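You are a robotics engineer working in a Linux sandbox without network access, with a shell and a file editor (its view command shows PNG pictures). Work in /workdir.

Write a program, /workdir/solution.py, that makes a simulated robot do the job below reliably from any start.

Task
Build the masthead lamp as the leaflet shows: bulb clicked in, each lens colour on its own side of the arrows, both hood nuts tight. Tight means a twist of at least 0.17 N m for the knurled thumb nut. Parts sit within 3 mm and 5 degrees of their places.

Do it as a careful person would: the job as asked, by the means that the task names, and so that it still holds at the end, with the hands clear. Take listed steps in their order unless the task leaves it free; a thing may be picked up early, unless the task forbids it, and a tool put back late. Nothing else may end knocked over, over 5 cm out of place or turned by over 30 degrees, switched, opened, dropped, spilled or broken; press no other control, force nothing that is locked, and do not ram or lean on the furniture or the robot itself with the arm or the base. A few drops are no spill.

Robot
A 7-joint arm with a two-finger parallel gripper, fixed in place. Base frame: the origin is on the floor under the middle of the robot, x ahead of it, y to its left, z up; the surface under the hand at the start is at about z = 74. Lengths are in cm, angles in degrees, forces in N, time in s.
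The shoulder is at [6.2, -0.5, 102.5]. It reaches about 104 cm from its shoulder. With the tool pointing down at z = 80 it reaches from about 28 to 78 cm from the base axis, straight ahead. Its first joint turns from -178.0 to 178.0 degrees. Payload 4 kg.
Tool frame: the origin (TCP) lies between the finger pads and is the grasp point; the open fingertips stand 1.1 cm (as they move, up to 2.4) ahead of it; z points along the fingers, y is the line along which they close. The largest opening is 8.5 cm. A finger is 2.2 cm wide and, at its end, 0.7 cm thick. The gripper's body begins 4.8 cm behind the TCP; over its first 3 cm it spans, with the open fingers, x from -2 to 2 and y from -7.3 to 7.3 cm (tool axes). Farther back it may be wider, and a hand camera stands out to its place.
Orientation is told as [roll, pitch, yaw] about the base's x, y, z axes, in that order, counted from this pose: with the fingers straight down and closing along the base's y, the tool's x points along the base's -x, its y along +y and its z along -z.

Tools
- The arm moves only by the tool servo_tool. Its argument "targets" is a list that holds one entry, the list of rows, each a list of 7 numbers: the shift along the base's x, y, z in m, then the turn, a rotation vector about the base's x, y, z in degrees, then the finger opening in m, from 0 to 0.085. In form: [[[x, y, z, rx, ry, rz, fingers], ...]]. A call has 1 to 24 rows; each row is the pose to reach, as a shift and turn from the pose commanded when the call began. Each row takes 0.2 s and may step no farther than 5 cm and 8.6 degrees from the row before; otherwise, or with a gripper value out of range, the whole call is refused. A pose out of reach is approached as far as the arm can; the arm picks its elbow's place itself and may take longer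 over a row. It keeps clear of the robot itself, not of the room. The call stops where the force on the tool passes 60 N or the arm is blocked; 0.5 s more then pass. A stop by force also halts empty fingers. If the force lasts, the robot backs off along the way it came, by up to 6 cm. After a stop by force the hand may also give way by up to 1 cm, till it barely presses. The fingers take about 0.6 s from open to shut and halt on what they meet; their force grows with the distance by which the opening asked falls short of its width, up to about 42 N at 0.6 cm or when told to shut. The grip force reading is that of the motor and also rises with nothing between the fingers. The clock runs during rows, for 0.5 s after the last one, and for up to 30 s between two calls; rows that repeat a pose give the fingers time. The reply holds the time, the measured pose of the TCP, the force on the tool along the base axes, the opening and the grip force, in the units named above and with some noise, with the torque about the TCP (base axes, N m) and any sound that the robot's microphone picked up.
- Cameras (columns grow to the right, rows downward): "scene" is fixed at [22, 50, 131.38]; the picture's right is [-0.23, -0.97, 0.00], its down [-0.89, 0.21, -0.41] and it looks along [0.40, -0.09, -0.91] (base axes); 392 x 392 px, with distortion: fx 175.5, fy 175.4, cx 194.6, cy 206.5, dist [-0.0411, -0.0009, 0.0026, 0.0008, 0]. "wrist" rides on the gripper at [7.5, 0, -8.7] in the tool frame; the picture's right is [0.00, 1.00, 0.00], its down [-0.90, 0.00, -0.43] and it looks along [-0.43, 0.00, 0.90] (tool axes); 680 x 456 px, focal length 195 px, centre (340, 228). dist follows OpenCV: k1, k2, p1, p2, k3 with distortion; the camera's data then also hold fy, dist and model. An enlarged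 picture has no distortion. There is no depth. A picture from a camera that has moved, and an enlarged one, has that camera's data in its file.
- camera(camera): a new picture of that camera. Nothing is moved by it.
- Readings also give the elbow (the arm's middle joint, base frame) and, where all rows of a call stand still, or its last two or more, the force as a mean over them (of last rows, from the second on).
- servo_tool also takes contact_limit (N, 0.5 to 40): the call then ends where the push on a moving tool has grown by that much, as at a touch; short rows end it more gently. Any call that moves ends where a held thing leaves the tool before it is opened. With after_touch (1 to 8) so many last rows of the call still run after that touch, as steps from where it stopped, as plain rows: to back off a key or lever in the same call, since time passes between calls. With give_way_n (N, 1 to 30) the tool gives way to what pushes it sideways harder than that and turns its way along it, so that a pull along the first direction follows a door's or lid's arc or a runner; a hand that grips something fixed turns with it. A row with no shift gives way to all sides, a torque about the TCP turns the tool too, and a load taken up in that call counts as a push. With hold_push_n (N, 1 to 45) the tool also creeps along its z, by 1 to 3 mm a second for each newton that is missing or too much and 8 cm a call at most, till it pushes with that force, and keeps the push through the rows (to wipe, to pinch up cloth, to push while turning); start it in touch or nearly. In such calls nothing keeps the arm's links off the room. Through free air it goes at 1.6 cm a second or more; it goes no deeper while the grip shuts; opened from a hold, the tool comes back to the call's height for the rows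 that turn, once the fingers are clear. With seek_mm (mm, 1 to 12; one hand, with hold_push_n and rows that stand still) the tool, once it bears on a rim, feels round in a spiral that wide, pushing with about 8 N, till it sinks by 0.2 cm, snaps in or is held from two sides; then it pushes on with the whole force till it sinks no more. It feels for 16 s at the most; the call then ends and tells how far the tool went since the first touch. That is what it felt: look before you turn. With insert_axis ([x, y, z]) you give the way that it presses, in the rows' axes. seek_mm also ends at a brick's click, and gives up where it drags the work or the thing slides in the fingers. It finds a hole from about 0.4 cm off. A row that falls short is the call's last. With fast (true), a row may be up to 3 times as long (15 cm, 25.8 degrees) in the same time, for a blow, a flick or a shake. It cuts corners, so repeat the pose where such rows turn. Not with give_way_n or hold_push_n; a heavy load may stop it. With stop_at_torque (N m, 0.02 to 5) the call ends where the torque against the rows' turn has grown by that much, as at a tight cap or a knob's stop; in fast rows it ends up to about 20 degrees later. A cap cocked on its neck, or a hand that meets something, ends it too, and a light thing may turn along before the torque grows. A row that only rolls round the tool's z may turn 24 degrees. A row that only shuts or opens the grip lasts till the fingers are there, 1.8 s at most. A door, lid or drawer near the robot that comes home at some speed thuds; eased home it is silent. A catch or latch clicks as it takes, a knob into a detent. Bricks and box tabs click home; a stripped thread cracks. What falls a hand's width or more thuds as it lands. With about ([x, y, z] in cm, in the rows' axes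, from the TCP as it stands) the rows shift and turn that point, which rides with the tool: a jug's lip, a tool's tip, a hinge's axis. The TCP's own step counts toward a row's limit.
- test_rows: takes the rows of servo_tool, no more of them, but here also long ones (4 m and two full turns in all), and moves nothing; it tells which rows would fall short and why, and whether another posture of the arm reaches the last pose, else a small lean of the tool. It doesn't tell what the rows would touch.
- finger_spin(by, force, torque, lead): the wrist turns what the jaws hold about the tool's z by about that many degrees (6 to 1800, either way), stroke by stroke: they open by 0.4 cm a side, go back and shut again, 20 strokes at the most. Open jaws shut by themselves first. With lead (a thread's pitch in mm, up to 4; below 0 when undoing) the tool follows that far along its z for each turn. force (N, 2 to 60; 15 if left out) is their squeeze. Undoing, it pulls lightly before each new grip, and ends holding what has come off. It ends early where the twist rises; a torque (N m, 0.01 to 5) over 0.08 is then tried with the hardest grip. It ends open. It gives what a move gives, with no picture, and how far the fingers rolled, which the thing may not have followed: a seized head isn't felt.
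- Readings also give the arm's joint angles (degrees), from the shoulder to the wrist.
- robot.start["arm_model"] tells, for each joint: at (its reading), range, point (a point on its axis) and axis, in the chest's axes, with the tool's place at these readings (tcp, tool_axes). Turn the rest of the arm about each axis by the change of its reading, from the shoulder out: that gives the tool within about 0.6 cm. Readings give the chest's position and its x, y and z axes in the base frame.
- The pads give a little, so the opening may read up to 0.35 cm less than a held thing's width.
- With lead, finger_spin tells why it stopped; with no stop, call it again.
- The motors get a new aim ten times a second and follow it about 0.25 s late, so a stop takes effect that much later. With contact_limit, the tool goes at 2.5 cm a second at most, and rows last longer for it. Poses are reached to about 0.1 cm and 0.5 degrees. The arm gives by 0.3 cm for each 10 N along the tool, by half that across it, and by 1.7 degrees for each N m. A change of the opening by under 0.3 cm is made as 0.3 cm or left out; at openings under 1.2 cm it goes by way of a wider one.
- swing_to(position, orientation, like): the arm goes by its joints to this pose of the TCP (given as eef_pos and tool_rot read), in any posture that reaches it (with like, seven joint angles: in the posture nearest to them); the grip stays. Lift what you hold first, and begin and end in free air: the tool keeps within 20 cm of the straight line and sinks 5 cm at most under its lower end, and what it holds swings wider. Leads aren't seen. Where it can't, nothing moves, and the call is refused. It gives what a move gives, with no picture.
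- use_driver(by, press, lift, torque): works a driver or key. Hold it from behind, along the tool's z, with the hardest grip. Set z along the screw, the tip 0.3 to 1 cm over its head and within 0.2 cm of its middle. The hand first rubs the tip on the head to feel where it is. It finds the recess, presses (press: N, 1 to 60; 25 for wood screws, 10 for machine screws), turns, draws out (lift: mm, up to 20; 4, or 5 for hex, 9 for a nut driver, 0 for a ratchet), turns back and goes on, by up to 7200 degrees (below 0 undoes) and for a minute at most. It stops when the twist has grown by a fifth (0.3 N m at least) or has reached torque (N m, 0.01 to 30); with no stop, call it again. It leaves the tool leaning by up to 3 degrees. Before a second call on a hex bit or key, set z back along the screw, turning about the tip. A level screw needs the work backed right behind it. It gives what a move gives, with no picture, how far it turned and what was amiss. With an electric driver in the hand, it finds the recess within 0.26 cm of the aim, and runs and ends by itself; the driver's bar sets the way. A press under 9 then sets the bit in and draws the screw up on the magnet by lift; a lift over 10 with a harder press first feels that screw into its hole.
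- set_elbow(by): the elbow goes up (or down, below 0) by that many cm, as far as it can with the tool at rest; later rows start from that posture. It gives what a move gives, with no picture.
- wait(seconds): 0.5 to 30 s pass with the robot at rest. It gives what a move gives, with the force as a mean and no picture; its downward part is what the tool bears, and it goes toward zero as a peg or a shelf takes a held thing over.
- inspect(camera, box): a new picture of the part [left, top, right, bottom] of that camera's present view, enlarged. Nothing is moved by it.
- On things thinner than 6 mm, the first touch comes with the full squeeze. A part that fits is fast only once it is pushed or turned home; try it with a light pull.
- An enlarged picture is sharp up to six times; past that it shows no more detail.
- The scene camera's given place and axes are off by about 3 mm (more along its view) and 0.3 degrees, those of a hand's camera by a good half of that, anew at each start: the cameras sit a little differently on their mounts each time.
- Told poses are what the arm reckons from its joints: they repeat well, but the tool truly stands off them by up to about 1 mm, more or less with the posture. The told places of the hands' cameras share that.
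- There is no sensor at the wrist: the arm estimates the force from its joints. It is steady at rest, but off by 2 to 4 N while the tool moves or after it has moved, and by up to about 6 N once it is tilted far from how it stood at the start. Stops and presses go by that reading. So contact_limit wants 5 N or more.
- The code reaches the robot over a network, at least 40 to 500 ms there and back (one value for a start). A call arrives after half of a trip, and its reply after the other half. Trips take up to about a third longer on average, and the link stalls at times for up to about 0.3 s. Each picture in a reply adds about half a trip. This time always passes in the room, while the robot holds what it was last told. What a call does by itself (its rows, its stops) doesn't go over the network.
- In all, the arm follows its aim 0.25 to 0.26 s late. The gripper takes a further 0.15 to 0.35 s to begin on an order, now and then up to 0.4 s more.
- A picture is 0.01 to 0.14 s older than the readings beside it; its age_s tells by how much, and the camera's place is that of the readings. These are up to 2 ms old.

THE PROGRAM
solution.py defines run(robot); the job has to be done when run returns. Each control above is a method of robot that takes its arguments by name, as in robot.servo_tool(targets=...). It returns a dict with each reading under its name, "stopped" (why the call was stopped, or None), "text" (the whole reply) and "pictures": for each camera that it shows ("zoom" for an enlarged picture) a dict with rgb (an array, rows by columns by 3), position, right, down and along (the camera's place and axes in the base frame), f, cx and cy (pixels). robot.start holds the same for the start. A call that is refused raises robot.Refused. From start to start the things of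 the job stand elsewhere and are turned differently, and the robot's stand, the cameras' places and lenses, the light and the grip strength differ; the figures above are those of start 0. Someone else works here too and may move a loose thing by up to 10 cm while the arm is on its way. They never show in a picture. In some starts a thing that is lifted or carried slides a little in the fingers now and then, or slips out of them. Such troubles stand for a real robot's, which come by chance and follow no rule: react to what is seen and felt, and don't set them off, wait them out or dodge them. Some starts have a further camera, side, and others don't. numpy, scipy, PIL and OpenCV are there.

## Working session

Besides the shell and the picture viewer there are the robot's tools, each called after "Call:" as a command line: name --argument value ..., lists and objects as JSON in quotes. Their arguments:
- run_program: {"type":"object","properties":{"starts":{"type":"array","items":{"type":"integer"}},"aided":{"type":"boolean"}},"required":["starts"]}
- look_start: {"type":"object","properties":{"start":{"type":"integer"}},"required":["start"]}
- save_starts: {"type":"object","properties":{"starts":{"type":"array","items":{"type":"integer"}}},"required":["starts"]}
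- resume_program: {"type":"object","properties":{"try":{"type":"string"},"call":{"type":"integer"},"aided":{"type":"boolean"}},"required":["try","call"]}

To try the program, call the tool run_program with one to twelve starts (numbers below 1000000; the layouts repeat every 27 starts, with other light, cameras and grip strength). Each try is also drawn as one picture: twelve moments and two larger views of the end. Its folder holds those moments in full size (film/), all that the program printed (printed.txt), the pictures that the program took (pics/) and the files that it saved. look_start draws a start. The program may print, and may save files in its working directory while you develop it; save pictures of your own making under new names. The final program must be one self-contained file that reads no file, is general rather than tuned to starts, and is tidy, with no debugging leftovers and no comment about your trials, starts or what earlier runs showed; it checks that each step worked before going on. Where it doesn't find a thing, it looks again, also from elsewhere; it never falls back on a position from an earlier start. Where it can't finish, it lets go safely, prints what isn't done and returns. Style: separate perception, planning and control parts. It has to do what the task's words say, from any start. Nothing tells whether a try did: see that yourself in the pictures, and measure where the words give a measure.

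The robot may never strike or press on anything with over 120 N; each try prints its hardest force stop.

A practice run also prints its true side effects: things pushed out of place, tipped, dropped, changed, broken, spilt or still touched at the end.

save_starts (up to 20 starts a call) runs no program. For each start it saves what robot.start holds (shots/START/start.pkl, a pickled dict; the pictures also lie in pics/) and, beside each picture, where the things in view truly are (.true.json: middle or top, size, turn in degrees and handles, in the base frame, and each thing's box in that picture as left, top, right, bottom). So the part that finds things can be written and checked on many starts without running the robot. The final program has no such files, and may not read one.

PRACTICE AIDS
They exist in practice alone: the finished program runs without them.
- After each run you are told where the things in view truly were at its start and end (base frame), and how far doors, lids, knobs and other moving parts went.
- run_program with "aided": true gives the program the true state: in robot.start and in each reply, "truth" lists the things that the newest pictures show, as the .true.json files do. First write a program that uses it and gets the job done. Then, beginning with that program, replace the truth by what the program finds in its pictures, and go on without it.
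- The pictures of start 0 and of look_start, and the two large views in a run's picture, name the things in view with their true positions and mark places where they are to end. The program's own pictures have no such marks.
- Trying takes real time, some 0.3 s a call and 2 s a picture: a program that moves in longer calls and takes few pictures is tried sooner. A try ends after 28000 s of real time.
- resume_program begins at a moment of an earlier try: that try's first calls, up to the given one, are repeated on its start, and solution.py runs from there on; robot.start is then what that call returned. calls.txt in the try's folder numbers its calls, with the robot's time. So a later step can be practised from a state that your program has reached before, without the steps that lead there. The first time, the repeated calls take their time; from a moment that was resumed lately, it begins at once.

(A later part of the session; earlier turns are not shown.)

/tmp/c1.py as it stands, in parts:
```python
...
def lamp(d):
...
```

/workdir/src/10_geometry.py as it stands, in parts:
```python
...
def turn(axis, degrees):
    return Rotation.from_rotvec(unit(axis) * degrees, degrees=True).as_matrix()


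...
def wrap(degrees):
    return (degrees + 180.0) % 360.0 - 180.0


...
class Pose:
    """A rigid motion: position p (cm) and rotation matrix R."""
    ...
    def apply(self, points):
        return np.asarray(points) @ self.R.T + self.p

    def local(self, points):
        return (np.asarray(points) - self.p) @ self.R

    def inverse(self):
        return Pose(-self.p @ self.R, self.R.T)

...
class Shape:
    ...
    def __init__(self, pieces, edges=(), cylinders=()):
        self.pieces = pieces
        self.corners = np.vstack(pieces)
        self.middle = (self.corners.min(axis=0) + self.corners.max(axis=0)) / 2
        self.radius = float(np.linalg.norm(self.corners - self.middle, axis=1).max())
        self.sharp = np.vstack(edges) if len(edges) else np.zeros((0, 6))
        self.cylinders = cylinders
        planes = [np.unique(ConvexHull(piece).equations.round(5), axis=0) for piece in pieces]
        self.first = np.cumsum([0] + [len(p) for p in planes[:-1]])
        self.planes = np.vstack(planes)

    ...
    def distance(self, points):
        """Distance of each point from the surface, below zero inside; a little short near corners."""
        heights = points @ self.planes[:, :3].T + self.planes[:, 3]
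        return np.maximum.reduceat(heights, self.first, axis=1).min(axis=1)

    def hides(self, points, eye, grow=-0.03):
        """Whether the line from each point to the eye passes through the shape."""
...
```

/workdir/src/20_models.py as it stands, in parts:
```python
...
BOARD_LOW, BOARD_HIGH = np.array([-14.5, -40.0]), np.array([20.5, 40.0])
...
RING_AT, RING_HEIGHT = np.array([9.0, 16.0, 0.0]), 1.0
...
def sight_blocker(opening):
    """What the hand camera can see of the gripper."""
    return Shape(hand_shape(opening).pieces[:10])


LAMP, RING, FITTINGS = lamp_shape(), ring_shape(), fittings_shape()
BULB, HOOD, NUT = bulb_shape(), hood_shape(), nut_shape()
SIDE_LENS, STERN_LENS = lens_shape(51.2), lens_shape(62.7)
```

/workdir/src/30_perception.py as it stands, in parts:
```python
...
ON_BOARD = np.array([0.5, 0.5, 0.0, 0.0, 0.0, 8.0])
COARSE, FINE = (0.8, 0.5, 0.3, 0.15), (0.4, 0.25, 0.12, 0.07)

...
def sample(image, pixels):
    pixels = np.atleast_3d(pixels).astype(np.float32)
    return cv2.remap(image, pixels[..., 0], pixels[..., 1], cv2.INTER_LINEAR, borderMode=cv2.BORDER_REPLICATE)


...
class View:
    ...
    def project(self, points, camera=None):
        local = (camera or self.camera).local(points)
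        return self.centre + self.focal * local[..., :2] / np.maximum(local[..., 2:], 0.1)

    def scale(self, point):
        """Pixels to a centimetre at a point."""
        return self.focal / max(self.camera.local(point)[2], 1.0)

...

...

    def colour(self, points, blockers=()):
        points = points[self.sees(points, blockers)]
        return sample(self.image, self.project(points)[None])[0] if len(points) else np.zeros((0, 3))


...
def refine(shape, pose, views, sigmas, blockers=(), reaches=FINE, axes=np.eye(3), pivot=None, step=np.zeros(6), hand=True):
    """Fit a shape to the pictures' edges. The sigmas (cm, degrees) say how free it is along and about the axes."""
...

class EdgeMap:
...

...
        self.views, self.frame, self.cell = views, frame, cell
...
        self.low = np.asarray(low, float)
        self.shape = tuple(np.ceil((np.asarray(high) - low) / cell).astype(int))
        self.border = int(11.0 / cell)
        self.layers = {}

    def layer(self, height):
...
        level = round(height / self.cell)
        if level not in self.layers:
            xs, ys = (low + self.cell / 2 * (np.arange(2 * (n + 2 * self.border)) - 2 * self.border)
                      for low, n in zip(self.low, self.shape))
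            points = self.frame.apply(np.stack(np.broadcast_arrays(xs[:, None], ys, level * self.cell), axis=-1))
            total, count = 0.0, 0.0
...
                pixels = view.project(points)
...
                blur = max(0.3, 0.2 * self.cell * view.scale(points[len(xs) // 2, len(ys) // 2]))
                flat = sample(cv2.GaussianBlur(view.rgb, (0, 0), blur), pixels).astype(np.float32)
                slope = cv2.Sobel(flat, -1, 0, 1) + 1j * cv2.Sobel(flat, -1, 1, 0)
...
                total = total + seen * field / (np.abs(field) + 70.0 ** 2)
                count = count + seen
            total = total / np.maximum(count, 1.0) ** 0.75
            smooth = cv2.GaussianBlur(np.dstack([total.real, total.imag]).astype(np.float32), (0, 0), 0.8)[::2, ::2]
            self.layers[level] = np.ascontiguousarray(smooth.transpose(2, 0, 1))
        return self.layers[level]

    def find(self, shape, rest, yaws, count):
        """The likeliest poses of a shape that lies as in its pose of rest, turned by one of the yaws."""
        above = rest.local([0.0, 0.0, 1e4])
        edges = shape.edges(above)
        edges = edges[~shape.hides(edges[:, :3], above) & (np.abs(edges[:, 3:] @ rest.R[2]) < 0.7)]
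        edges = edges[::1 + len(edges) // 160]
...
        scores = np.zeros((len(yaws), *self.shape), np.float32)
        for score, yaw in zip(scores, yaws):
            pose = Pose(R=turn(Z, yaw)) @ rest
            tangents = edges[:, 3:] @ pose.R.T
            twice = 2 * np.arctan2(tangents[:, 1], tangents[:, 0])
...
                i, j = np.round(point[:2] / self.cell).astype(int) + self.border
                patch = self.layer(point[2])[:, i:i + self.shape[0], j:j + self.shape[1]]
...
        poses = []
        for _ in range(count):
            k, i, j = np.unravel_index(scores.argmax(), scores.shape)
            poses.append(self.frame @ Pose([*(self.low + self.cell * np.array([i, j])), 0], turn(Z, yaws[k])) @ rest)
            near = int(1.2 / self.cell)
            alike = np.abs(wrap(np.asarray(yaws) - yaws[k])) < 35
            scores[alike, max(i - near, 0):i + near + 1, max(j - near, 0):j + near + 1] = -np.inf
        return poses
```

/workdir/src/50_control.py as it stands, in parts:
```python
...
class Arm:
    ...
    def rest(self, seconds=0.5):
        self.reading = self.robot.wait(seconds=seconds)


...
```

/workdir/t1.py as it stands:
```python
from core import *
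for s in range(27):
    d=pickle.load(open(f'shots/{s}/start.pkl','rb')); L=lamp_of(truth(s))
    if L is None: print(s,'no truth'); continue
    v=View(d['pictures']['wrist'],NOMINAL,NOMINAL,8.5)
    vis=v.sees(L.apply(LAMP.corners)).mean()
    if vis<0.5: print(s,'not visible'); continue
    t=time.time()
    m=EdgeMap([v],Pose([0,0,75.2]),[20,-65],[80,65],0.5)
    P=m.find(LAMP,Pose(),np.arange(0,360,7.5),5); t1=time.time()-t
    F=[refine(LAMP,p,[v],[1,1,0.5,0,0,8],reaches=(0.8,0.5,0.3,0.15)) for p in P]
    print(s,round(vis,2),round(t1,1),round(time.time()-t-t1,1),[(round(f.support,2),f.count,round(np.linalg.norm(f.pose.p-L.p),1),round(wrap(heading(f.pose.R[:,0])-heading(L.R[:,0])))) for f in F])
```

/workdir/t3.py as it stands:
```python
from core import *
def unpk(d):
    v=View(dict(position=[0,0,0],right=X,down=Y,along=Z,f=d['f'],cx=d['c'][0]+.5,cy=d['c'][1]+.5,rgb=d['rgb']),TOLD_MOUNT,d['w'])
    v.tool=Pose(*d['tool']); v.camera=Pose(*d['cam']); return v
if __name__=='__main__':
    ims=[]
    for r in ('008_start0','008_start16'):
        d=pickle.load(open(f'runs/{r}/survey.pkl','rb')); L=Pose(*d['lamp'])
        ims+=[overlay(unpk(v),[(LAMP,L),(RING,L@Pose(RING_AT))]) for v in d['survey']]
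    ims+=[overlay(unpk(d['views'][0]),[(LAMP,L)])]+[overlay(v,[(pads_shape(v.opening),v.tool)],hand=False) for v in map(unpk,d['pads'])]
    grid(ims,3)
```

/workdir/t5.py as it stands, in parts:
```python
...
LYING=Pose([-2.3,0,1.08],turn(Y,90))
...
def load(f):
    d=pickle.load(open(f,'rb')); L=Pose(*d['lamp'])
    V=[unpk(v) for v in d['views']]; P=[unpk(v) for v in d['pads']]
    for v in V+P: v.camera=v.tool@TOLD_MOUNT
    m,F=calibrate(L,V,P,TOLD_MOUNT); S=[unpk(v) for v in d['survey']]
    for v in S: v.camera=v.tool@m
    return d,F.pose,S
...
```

View /workdir/v/a.jpg

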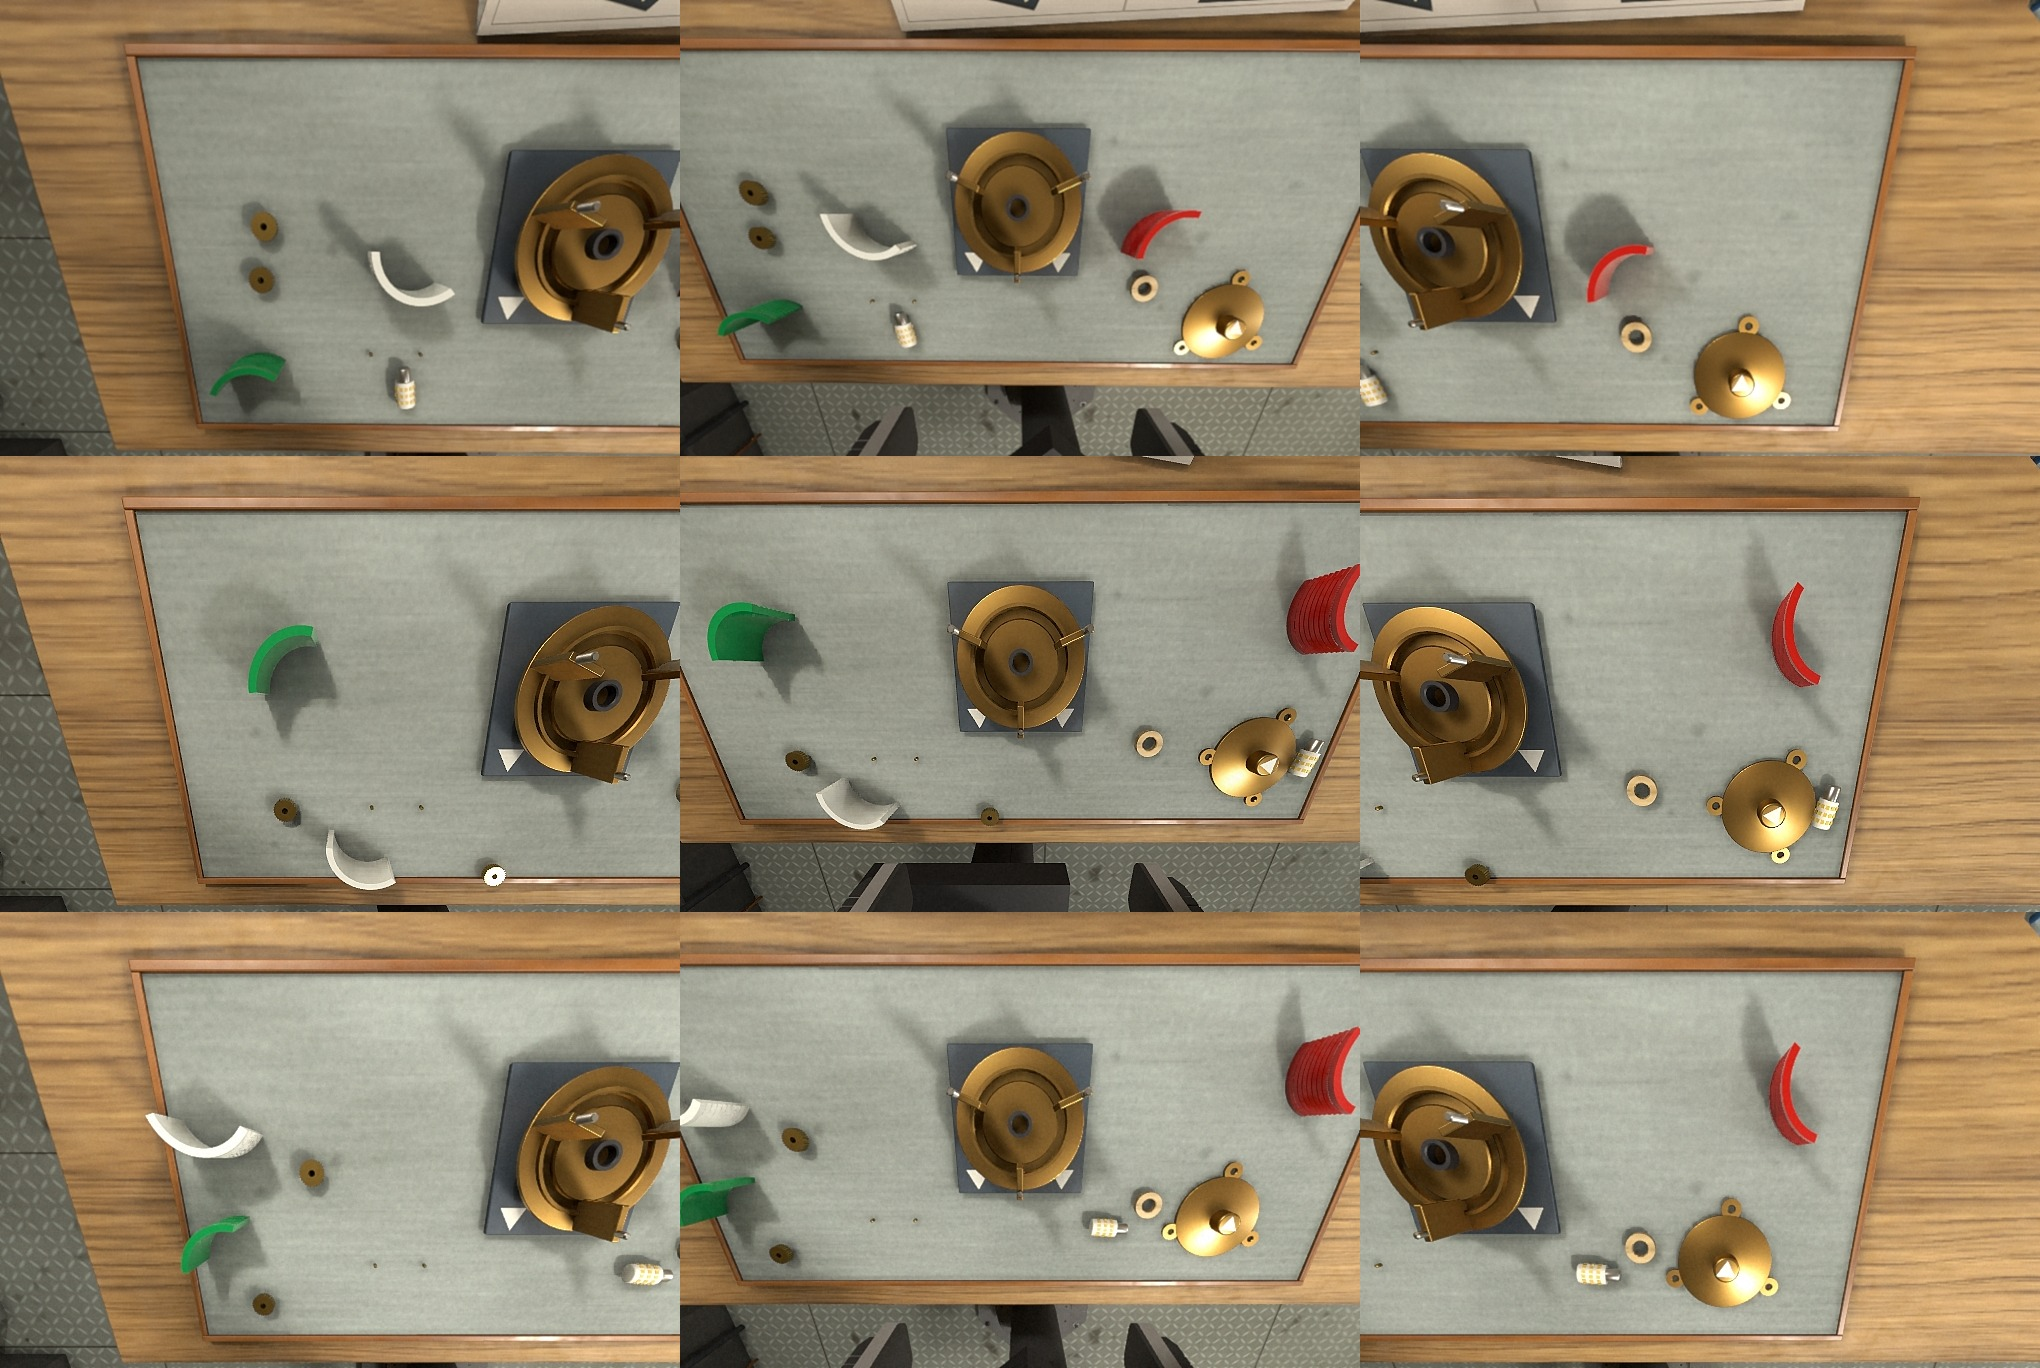

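```bash
cd /workdir; python3 - <<'EOF'
p='/workdir/src/30_perception.py'; s=open(p).read()
a=s.index('class EdgeMap')
s=s[:a]+'''class EdgeMap:
    """Edge directions of several pictures, laid onto level planes over a patch of a frame's x-y plane."""

    def __init__(self, views, frame, low, high, cell, known=()):
        self.views, self.frame, self.cell = views, frame, cell
        self.masks = [view.mask(known) for view in views]
        self.low = np.asarray(low, float)
        self.shape = tuple(np.ceil((np.asarray(high) - low) / cell).astype(int))
        self.border = int(11.0 / cell)
        self.layers = {}

    def layer(self, height):
        """Cosine and sine of twice the edge direction, scaled by the edge's strength."""
        level = round(height / self.cell)
        if level not in self.layers:
            xs, ys = (low + self.cell / 2 * (np.arange(2 * (n + 2 * self.border)) - 2 * self.border)
                      for low, n in zip(self.low, self.shape))
            points = self.frame.apply(np.stack(np.broadcast_arrays(xs[:, None], ys, level * self.cell), axis=-1))
            total, count = 0.0, 0.0
            for view, mask in zip(self.views, self.masks):
                pixels = view.project(points)
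                seen = sample(mask, pixels) * ((pixels > 1) & (pixels < view.size - 2)).all(axis=-1)
                blur = max(0.3, 0.2 * self.cell * view.scale(points[len(xs) // 2, len(ys) // 2]))
                flat = sample(cv2.GaussianBlur(view.rgb, (0, 0), blur), pixels).astype(np.float32)
                slope = cv2.Sobel(flat, -1, 0, 1) + 1j * cv2.Sobel(flat, -1, 1, 0)
                field = -(slope ** 2).sum(axis=2)
                total = total + seen * field / (np.abs(field) + 70.0 ** 2)
                count = count + seen
            total = total / np.maximum(count, 1.0) ** 0.75
            smooth = cv2.GaussianBlur(np.dstack([total.real, total.imag]).astype(np.float32), (0, 0), 0.8)[::2, ::2]
            self.layers[level] = np.ascontiguousarray(smooth.transpose(2, 0, 1))
        return self.layers[level]

    def find(self, shape, rest, yaws, count):
        """The likeliest poses of a shape that lies as in its pose of rest, turned by one of the yaws."""
        above = rest.local([0.0, 0.0, 1e4])
        edges = shape.edges(above)
        edges = edges[~shape.hides(edges[:, :3], above) & (np.abs(edges[:, 3:] @ rest.R[2]) < 0.7)]
        edges = edges[::1 + len(edges) // 160]
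        weights = 1 / (np.abs(edges[:, 3:] @ edges[:, 3:].T) ** 8).sum(axis=1)
        scores = np.zeros((len(yaws), *self.shape), np.float32)
        for score, yaw in zip(scores, yaws):
            pose = Pose(R=turn(Z, yaw)) @ rest
            tangents = edges[:, 3:] @ pose.R.T
            twice = 2 * np.arctan2(tangents[:, 1], tangents[:, 0])
            factors = np.float32([weights * np.cos(twice), weights * np.sin(twice)]).T
            for point, (cosine, sine) in zip(pose.apply(edges[:, :3]), factors):
                i, j = np.round(point[:2] / self.cell).astype(int) + self.border
                patch = self.layer(point[2])[:, i:i + self.shape[0], j:j + self.shape[1]]
                score += cosine * patch[0] + sine * patch[1]
        poses = []
        for _ in range(count):
            k, i, j = np.unravel_index(scores.argmax(), scores.shape)
            poses.append(self.frame @ Pose([*(self.low + self.cell * np.array([i, j])), 0], turn(Z, yaws[k])) @ rest)
            near = int(1.2 / self.cell)
            alike = np.abs(wrap(np.asarray(yaws) - yaws[k])) < 35
            scores[alike, max(i - near, 0):i + near + 1, max(j - near, 0):j + near + 1] = -np.inf
        return poses
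'''
s=s.replace('''    def colour(self, points, blockers=()):''','''    def mask(self, known):
        """One for each pixel that shows neither the hand nor one of the known things."""
        mask = np.ones(self.rgb.shape[:2], np.float32)
        for shape, pose in [(sight_blocker(self.opening), self.tool), *known]:
            for piece in shape.pieces:
                pixels = np.clip(self.project(pose.apply(piece)), -20000, 20000)
                cv2.fillConvexPoly(mask, cv2.convexHull(pixels.round().astype(np.int32)), 0.0)
        return cv2.erode(mask, np.ones((5, 5)))

    def colour(self, points, blockers=()):''')
open(p,'w').write(s)
EOF
sed -i 's/em=EdgeMap(S,L,BOARD_LOW,BOARD_HIGH,0.25)/em=EdgeMap(S,L,BOARD_LOW,BOARD_HIGH,0.25,[(LAMP,L),(FITTINGS,L),(RING,L@Pose(RING_AT))])/; s/+f" {c.round(1)}")/+(f" {c.round(1)}" if k=="zz" else ""))/' t5.py; python3 t5.py 0 10 | grep -v hood | cut -c1-150; sed -i 's/View(d\[.pictures.\]\[.wrist.\],NOMINAL,NOMINAL,8.5)/View(d["pictures"]["wrist"],NOMINAL,8.5)/' t1.py; python3 t1.py | sed 's/np.float64//g' | cut -c1-70 | grep -v truth | awk '{print $1,$5,$6,$7,$8}' | tr '\n' ' '
```

```text
runs/008_start0/survey.pkl
   side 1.5 0.80/138 green s0.1 | 0.76/237 white s0.8 | 0.19/195 - | 0.19/193 - | 0.88/81 red sec0.1 | 0.67/117 -
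   white 1.8 0.75/132 green s0.6 | 0.85/238 white s0.1 | 0.54/238 - | 0.62/120 green s0.8 | 0.22/187 - | 0.71/84 red sec0.8
   bulb 3.0 0.73/491 masthea0.1 | 0.34/322 - | 0.66/433 masthea1.4 | 0.30/324 - | 0.33/329 - | 0.32/368 -
   nut 3.1 0.75/232 knurled0.1 | 0.49/232 lamp ho1.0 | 0.34/231 - | 0.34/233 - | 0.51/302 masthea1.2 | 0.30/231 -
runs/008_start16/survey.pkl
   side 1.4 0.71/205 white s0.8 | 0.68/205 white s0.7 | 0.75/236 red sec0.1 | 0.75/200 green s0.1 | 0.52/199 - | 0.43/230 -
   white 1.7 0.77/204 white s0.1 | 0.61/207 white s1.2 | 0.52/208 white s1.2 | 0.43/232 - | 0.62/205 green s0.8 | 0.62/234 red sec0.7
   bulb 2.8 0.67/520 masthea0.1 | 0.57/536 masthea1.4 | 0.47/522 - | 0.33/324 - | 0.34/549 knurled0.7 | 0.36/357 -
   nut 2.9 0.76/347 knurled0.0 | 0.45/231 - | 0.69/232 knurled0.1 | 0.40/231 - | 0.55/348 masthea1.2 | 0.41/231 -
runs/009_start13/survey.pkl
   side 1.4 0.81/188 white s0.6 | 0.87/220 red sec0.1 | 0.76/183 white s0.8 | 0.91/164 green s0.0 | 0.69/191 white s1.4 | 0.53/187 -
   white 1.7 0.83/184 white s0.1 | 0.71/181 white s0.6 | 0.64/191 - | 0.54/186 - | 0.79/168 green s0.8 | 0.64/222 red sec0.8
   bulb 2.8 0.77/407 masthea0.1 | 0.66/366 - | 0.38/319 - | 0.59/403 masthea0.1 | 0.38/360 - | 0.40/364 -
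   nut 2.9 0.80/346 knurled0.1 | 0.54/231 masthea1.4 | 0.53/231 lamp ho1.1 | 0.47/232 - | 0.41/231 - | 0.79/347 knurled0.1
runs/009_start15/survey.pkl
   side 1.4 0.84/207 white s0.7 | 0.76/197 white s0.7 | 0.83/192 green s0.1 | 0.62/196 - | 0.64/192 - | 0.90/96 red sec0.1
   white 1.7 0.90/198 white s0.1 | 0.65/194 green s0.7 | 0.65/193 green s0.7 | 0.69/189 white s0.7 | 0.61/193 white s1.4 | 0.56/171 -
   bulb 2.8 0.84/376 masthea0.1 | 0.73/341 masthea1.4 | 0.53/369 - | 0.56/363 masthea0.1 | 0.41/343 - | 0.43/395 white s0.8
   nut 2.9 0.83/347 knurled0.1 | 0.85/347 knurled0.1 | 0.48/231 - | 0.59/231 masthea1.2 | 0.48/232 lamp ho0.3 | 0.27/232 -
runs/009_start19/survey.pkl
   side 1.4 0.73/210 white s0.9 | 0.85/194 red sec0.1 | 0.76/219 white s0.6 | 0.80/188 green s0.1 | 0.56/209 red sec1.3 | 0.57/219 -
   white 1.7 0.84/217 white s0.2 | 0.65/196 red sec0.7 | 0.66/197 red sec0.8 | 0.56/219 white s1.1 | 0.57/205 white s1.1 | 0.56/224 -
   bulb 2.8 0.73/470 masthea0.0 | 0.38/327 - | 0.38/353 - | 0.43/360 - | 0.29/329 - | 0.39/326 -
   nut 2.9 0.75/231 knurled0.2 | 0.74/232 knurled0.1 | 0.35/231 - | 0.44/231 lamp ho0.4 | 0.49/231 - | 0.52/232 -
runs/009_start2/survey.pkl
   side 1.4 0.79/204 red sec0.1 | 0.83/176 white s0.8 | 0.83/166 white s0.7 | 0.87/178 green s0.1 | 0.56/204 - | 0.54/204 red sec1.2
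   white 1.7 0.85/176 white s0.0 | 0.69/205 red sec0.8 | 0.60/204 red sec0.7 | 0.65/174 white s1.2 | 0.65/169 white s1.4 | 0.75/185 green s0.8
   bulb 3.0 0.78/523 masthea0.1 | 0.61/549 - | 0.50/525 - | 0.37/363 - | 0.42/361 - | 0.26/328 -
   nut 3.1 0.84/347 knurled0.1 | 0.79/233 knurled0.1 | 0.41/230 - | 0.52/346 masthea1.1 | 0.29/231 - | 0.44/231 -
runs/009_start20/survey.pkl
   side 1.6 0.81/166 white s0.7 | 0.73/168 white s0.7 | 0.68/159 - | 0.57/159 - | 0.78/162 green s0.1 | 0.65/156 -
   white 1.9 0.87/158 white s0.0 | 0.63/168 white s0.7 | 0.63/156 white s1.4 | 0.57/160 - | 0.67/159 green s0.7 | 0.55/160 -
   bulb 3.4 0.43/532 knurled0.4 | 0.38/337 - | 0.33/328 - | 0.32/456 - | 0.74/507 masthea0.1 | 0.38/364 -
   nut 3.5 0.82/347 knurled0.1 | 0.77/232 knurled0.2 | 0.44/231 - | 0.44/231 - | 0.46/231 lamp ho0.4 | 0.36/232 -
runs/009_start22/survey.pkl
   side 1.6 0.72/217 white s0.8 | 0.83/156 red sec0.1 | 0.71/225 white s0.7 | 0.52/232 - | 0.66/152 red sec1.2 | 0.64/152 red sec1.4
   white 1.9 0.79/224 white s0.1 | 0.73/145 red sec0.7 | 0.68/152 red sec0.8 | 0.49/232 - | 0.56/204 white s1.3 | 0.59/147 -
   bulb 3.3 0.60/530 masthea1.4 | 0.61/508 masthea0.2 | 0.47/510 - | 0.35/326 - | 0.31/310 - | 0.42/536 masthea0.7
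   nut 3.4 0.78/346 knurled0.1 | 0.76/313 knurled0.0 | 0.46/347 masthea0.3 | 0.45/232 - | 0.48/232 lamp ho1.0 | 0.35/231 -
runs/009_start3/survey.pkl
   side 1.7 0.80/156 red sec0.2 | 0.77/156 white s0.7 | 0.59/150 red sec1.3 | 0.63/150 red sec1.1 | 0.86/180 green s0.1 | 0.58/153 -
   white 2.1 0.65/152 red sec0.8 | 0.70/144 red sec0.6 | 0.79/150 white s0.1 | 0.55/147 - | 0.35/161 red sec0.7 | 0.50/145 -
   bulb 3.5 0.80/508 masthea0.1 | 0.65/527 masthea1.5 | 0.55/506 masthea1.3 | 0.31/338 - | 0.40/508 masthea1.3 | 0.33/356 -
   nut 3.6 0.82/233 knurled0.0 | 0.75/231 knurled0.1 | 0.54/231 - | 0.47/231 lamp ho1.2 | 0.50/346 masthea1.4 | 0.36/232 -
runs/009_start6/survey.pkl
   side 1.3 0.87/150 red sec0.2 | 0.79/225 green s0.2 | 0.65/146 - | 0.69/146 red sec1.3 | 0.48/216 green s1.3 | 0.70/224 white s0.8
   white 1.6 0.73/148 red sec0.9 | 0.76/139 red sec0.6 | 0.60/144 - | 0.62/222 green s0.7 | 0.57/144 - | 0.58/226 green s0.3
   bulb 2.7 0.72/372 masthea0.3 | 0.33/327 - | 0.37/336 - | 0.49/366 - | 0.35/359 - | 0.27/362 -
   nut 2.8 0.71/231 knurled0.2 | 0.37/232 - | 0.46/230 - | 0.45/232 lamp ho1.4 | 0.47/231 - | 0.44/231 -
0 [(0.81, 396, (0.2), 0), 1 [(0.76, 385, (0.3), 0), 4 [(0.7, 358, (0.2), 0), 5 [(0.74, 372, (0.4), 0), 6 [(0.85, 383, (0.2), 0), 8 [(0.74, 384, (0.1), 0), 9 [(0.71, 381, (0.3), 1), 10 [(0.8, 373, (0.4), 0), 11 [(0.75, 390, (0.1), 0), 12 [(0.55, 370, (0.1), -90), 13 [(0.82, 390, (0.1), 0), 14 [(0.71, 350, (0.3), 0), 16 [(0.74, 391, (0.3), 0), 17 [(0.75, 383, (0.1), 0), 18 [(0.8, 388, (0.1), 0), 19 [(0.69, 322, (0.3), -1), 21 [(0.78, 383, (0.1), 0), 22 [(0.75, 357, (0.2), 0), 23 [(0.7, 386, (0.4), 0), 24 [(0.77, 370, (0.6), 0), 25 [(0.79, 383, (0.1), 0), 
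```

```bash
cd /workdir; python3 - <<'EOF'
p='/workdir/src/30_perception.py'; s=open(p).read()
s=s.replace('''    def __init__(self, views, frame, low, high, cell, known=()):
        self.views, self.frame, self.cell = views, frame, cell
        self.masks = [view.mask(known) for view in views]
''','''    def __init__(self, views, frame, low, high, cell, known=(), hints=None):
        self.views, self.frame, self.cell = views, frame, cell
        self.masks = [view.mask(known) for view in views]
        self.hints = hints or self.masks
''')
s=s.replace('''            for view, mask in zip(self.views, self.masks):''','''            for view, mask, hint in zip(self.views, self.masks, self.hints):''')
s=s.replace('''                total = total + seen * field /''','''                total = total + seen * sample(hint, pixels) * field /''')
s+='''

def is_red(r, g, b):
    return r > 1.6 * np.maximum(g, b)


def is_green(r, g, b):
    return g > 1.45 * r


def is_white(r, g, b):
    return (np.minimum(g, b) > 1.08) & (r < 1.2 * b)


def is_yellow(r, g, b):
    return (g > 1.2 * b) & (r > g) & (r < 1.6 * g)


def board_colour(views, lamp):
    grid = np.stack(np.meshgrid(*np.linspace(BOARD_LOW + 2, BOARD_HIGH - 2, 40).T, [0.0]), axis=-1).reshape(-1, 3)
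    return np.median(np.vstack([view.colour(lamp.apply(grid), [(LAMP, lamp)]) for view in views]), axis=0)


def find_lamp(view, frame):
    """The lamp base in a wide picture, ahead of a frame that lies at about the board's height."""
    guesses = EdgeMap([view], frame, [10, -50], [80, 50], 0.5).find(LAMP, Pose(), np.arange(0, 360, 7.5), 8)
    fits = [refine(LAMP, guess, [view], [1, 1, 0.5, 0, 0, 8], reaches=COARSE) for guess in guesses]
    fits = [fit for fit in fits if fit.count > 280 and fit.support > 0.65]
    return max(fits, key=lambda fit: fit.support).pose if fits else None


def find_part(part, views, frame, low, high, cell, known, grey):
    """The best fit of a part that rests on a patch of the frame's x-y plane, clear of the known things."""
    hints = []
    for view in views:
        size = 2 * int(part.margin * view.scale(frame.apply([*np.add(low, high) / 2, 0]))) + 3
        tinted = part.tint(*np.moveaxis(view.image / grey, 2, 0)).astype(np.float32)
        hints.append(cv2.dilate(tinted * view.mask(known), np.ones((size, size))))
    edge_map = EdgeMap(views, frame, low, high, cell, known, hints)
    fits = [refine(part.shape, guess, views, ON_BOARD, known)
            for rest in part.rests for guess in edge_map.find(part.shape, rest, part.yaws, 8)]
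    for fit in sorted(fits, key=lambda fit: -fit.support):
        skin = fit.pose.apply(part.shape.skin)
        if fit.count < 30 or fit.support < MIN_SUPPORT or gap(part.shape, fit.pose, known) < -0.25:
            continue
        colours = np.vstack([view.colour(skin, [(part.shape, fit.pose), *known]) for view in views])
        if len(colours) and part.tint(*(colours / grey).T).mean() > 0.12:
            return fit
    return None
'''
s=s.replace('''COARSE, FINE =''','''MIN_SUPPORT = 0.55
COARSE, FINE =''')
open(p,'w').write(s)
p='/workdir/src/10_geometry.py'; s=open(p).read()
s=s.replace('''        self.middle = (self.corners.min(axis=0) + self.corners.max(axis=0)) / 2
''','''        self.low, self.high = self.corners.min(axis=0), self.corners.max(axis=0)
        self.middle = (self.low + self.high) / 2
''')
s+='''

def gap(shape, pose, things, most=2.0):
    """The smallest distance from a shape to any of the things, which are pairs of shape and pose."""
    for other, where in things:
        points = (pose.inverse() @ where).apply(other.skin)
        points = points[((points > shape.low - most) & (points < shape.high + most)).all(axis=1)]
        if len(points):
            most = min(most, float(shape.distance(points).min()))
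            if most < -0.3:
                break
    return most
'''
open(p,'w').write(s)
EOF
sed -i 's/points = points\[((points > shape.low - most) \& (points < shape.high + most)).all(axis=1)\]/points = points[((points > shape.low - abs(most)) \& (points < shape.high + abs(most))).all(axis=1)]/' src/10_geometry.py
cat > t7.py <<'EOF'
from t5 import *
import types
def P(name,shape,tint,rests,yaws,margin=0.5): return types.SimpleNamespace(name=name,shape=shape,tint=tint,rests=rests,yaws=yaws,margin=margin)
A=np.arange(0,360,7.5)
parts=[P('hood',HOOD,is_yellow,[Pose()],A),P('red',SIDE_LENS,is_red,[Pose([-4,0,0])],A),P('green',SIDE_LENS,is_green,[Pose([-4,0,0])],A),P('white',STERN_LENS,is_white,[Pose([-4,0,0])],A,1.5),P('bulb',BULB,is_yellow,[LYING],A,2.2),P('nut',NUT,is_yellow,[Pose()],[0]),P('nut',NUT,is_yellow,[Pose()],[0])]
for f in sorted(glob.glob('runs/*/survey.pkl')):
    d,L,S=load(f); t=time.time()
    known=[(LAMP,L),(FITTINGS,L),(RING,L@Pose(RING_AT))]; grey=board_colour(S,L); out=[]
    for p in parts:
        F=find_part(p,S,L,BOARD_LOW,BOARD_HIGH,0.25,known,grey)
        if F is None: out.append(p.name+' NONE'); continue
        known.append((p.shape,F.pose))
        c=np.vstack([v.colour(F.pose.apply(p.shape.skin),known) for v in S]); sh=p.tint(*(c/grey).T).mean()
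        mid=F.pose.apply(p.shape.middle); e=min(np.linalg.norm(t['centre'][:2]-mid[:2]) for t in d['truth'] if p.name in t['name'])
        out.append(f'{p.name} {F.support:.2f} e{e:.1f} c{sh:.2f}')
    print(f[9:16],round(time.time()-t,1),' | '.join(out))
EOF
python3 t7.py
```

```text
start0/ 7.5 hood 0.79 e0.1 c0.84 | red 0.88 e0.1 c0.97 | green 0.80 e0.1 c0.87 | white 0.85 e0.1 c0.48 | bulb 0.73 e0.1 c0.16 | nut 0.76 e0.1 c0.74 | nut 0.75 e0.1 c0.64
start16 5.4 hood 0.75 e0.1 c0.85 | red 0.75 e0.1 c0.67 | green 0.75 e0.1 c0.85 | white 0.77 e0.1 c0.47 | bulb 0.68 e0.1 c0.16 | nut 0.76 e0.0 c0.62 | nut 0.69 e0.1 c0.85
start13 5.3 hood 0.74 e0.2 c0.80 | red 0.87 e0.1 c0.83 | green 0.91 e0.0 c0.94 | white 0.83 e0.1 c0.71 | bulb 0.78 e0.1 c0.23 | nut 0.80 e0.1 c0.92 | nut 0.79 e0.1 c0.92
start15 5.8 hood 0.84 e0.0 c0.86 | red 0.90 e0.1 c0.95 | green 0.83 e0.1 c0.94 | white 0.90 e0.1 c0.58 | bulb 0.84 e0.1 c0.27 | nut 0.85 e0.1 c0.69 | nut 0.83 e0.1 c0.84
start19 6.7 hood 0.77 e0.2 c0.81 | red 0.85 e0.1 c0.75 | green 0.80 e0.1 c0.89 | white 0.84 e0.2 c0.44 | bulb 0.73 e0.0 c0.19 | nut 0.75 e0.2 c0.72 | nut 0.74 e0.1 c0.74
start2/ 6.8 hood 0.79 e0.1 c0.81 | red 0.79 e0.1 c0.60 | green 0.87 e0.1 c0.95 | white 0.85 e0.0 c0.75 | bulb 0.78 e0.1 c0.16 | nut 0.84 e0.1 c0.59 | nut 0.79 e0.1 c0.82
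start20 5.5 hood 0.79 e0.2 c0.84 | red 0.88 e0.2 c0.90 | green 0.78 e0.1 c0.89 | white 0.87 e0.0 c0.54 | bulb 0.60 e0.2 c0.23 | nut 0.82 e0.1 c0.70 | nut 0.77 e0.2 c0.70
start22 5.9 hood 0.78 e0.1 c0.79 | red 0.83 e0.1 c0.93 | green 0.86 e0.1 c0.82 | white 0.79 e0.1 c0.53 | bulb 0.61 e0.2 c0.18 | nut 0.78 e0.1 c0.63 | nut 0.76 e0.0 c0.82
start3/ 6.7 hood 0.80 e0.1 c0.85 | red 0.80 e0.2 c0.93 | green 0.86 e0.1 c0.91 | white 0.79 e0.1 c0.58 | bulb 0.80 e0.1 c0.20 | nut 0.82 e0.0 c0.79 | nut 0.75 e0.1 c0.74
start6/ 6.3 hood 0.79 e0.3 c0.86 | red 0.87 e0.2 c0.95 | green 0.79 e0.2 c0.75 | white 0.79 e0.1 c0.40 | bulb 0.72 e0.2 c0.30 | nut 0.71 e0.2 c0.79 | nut 0.70 e0.1 c0.73
```

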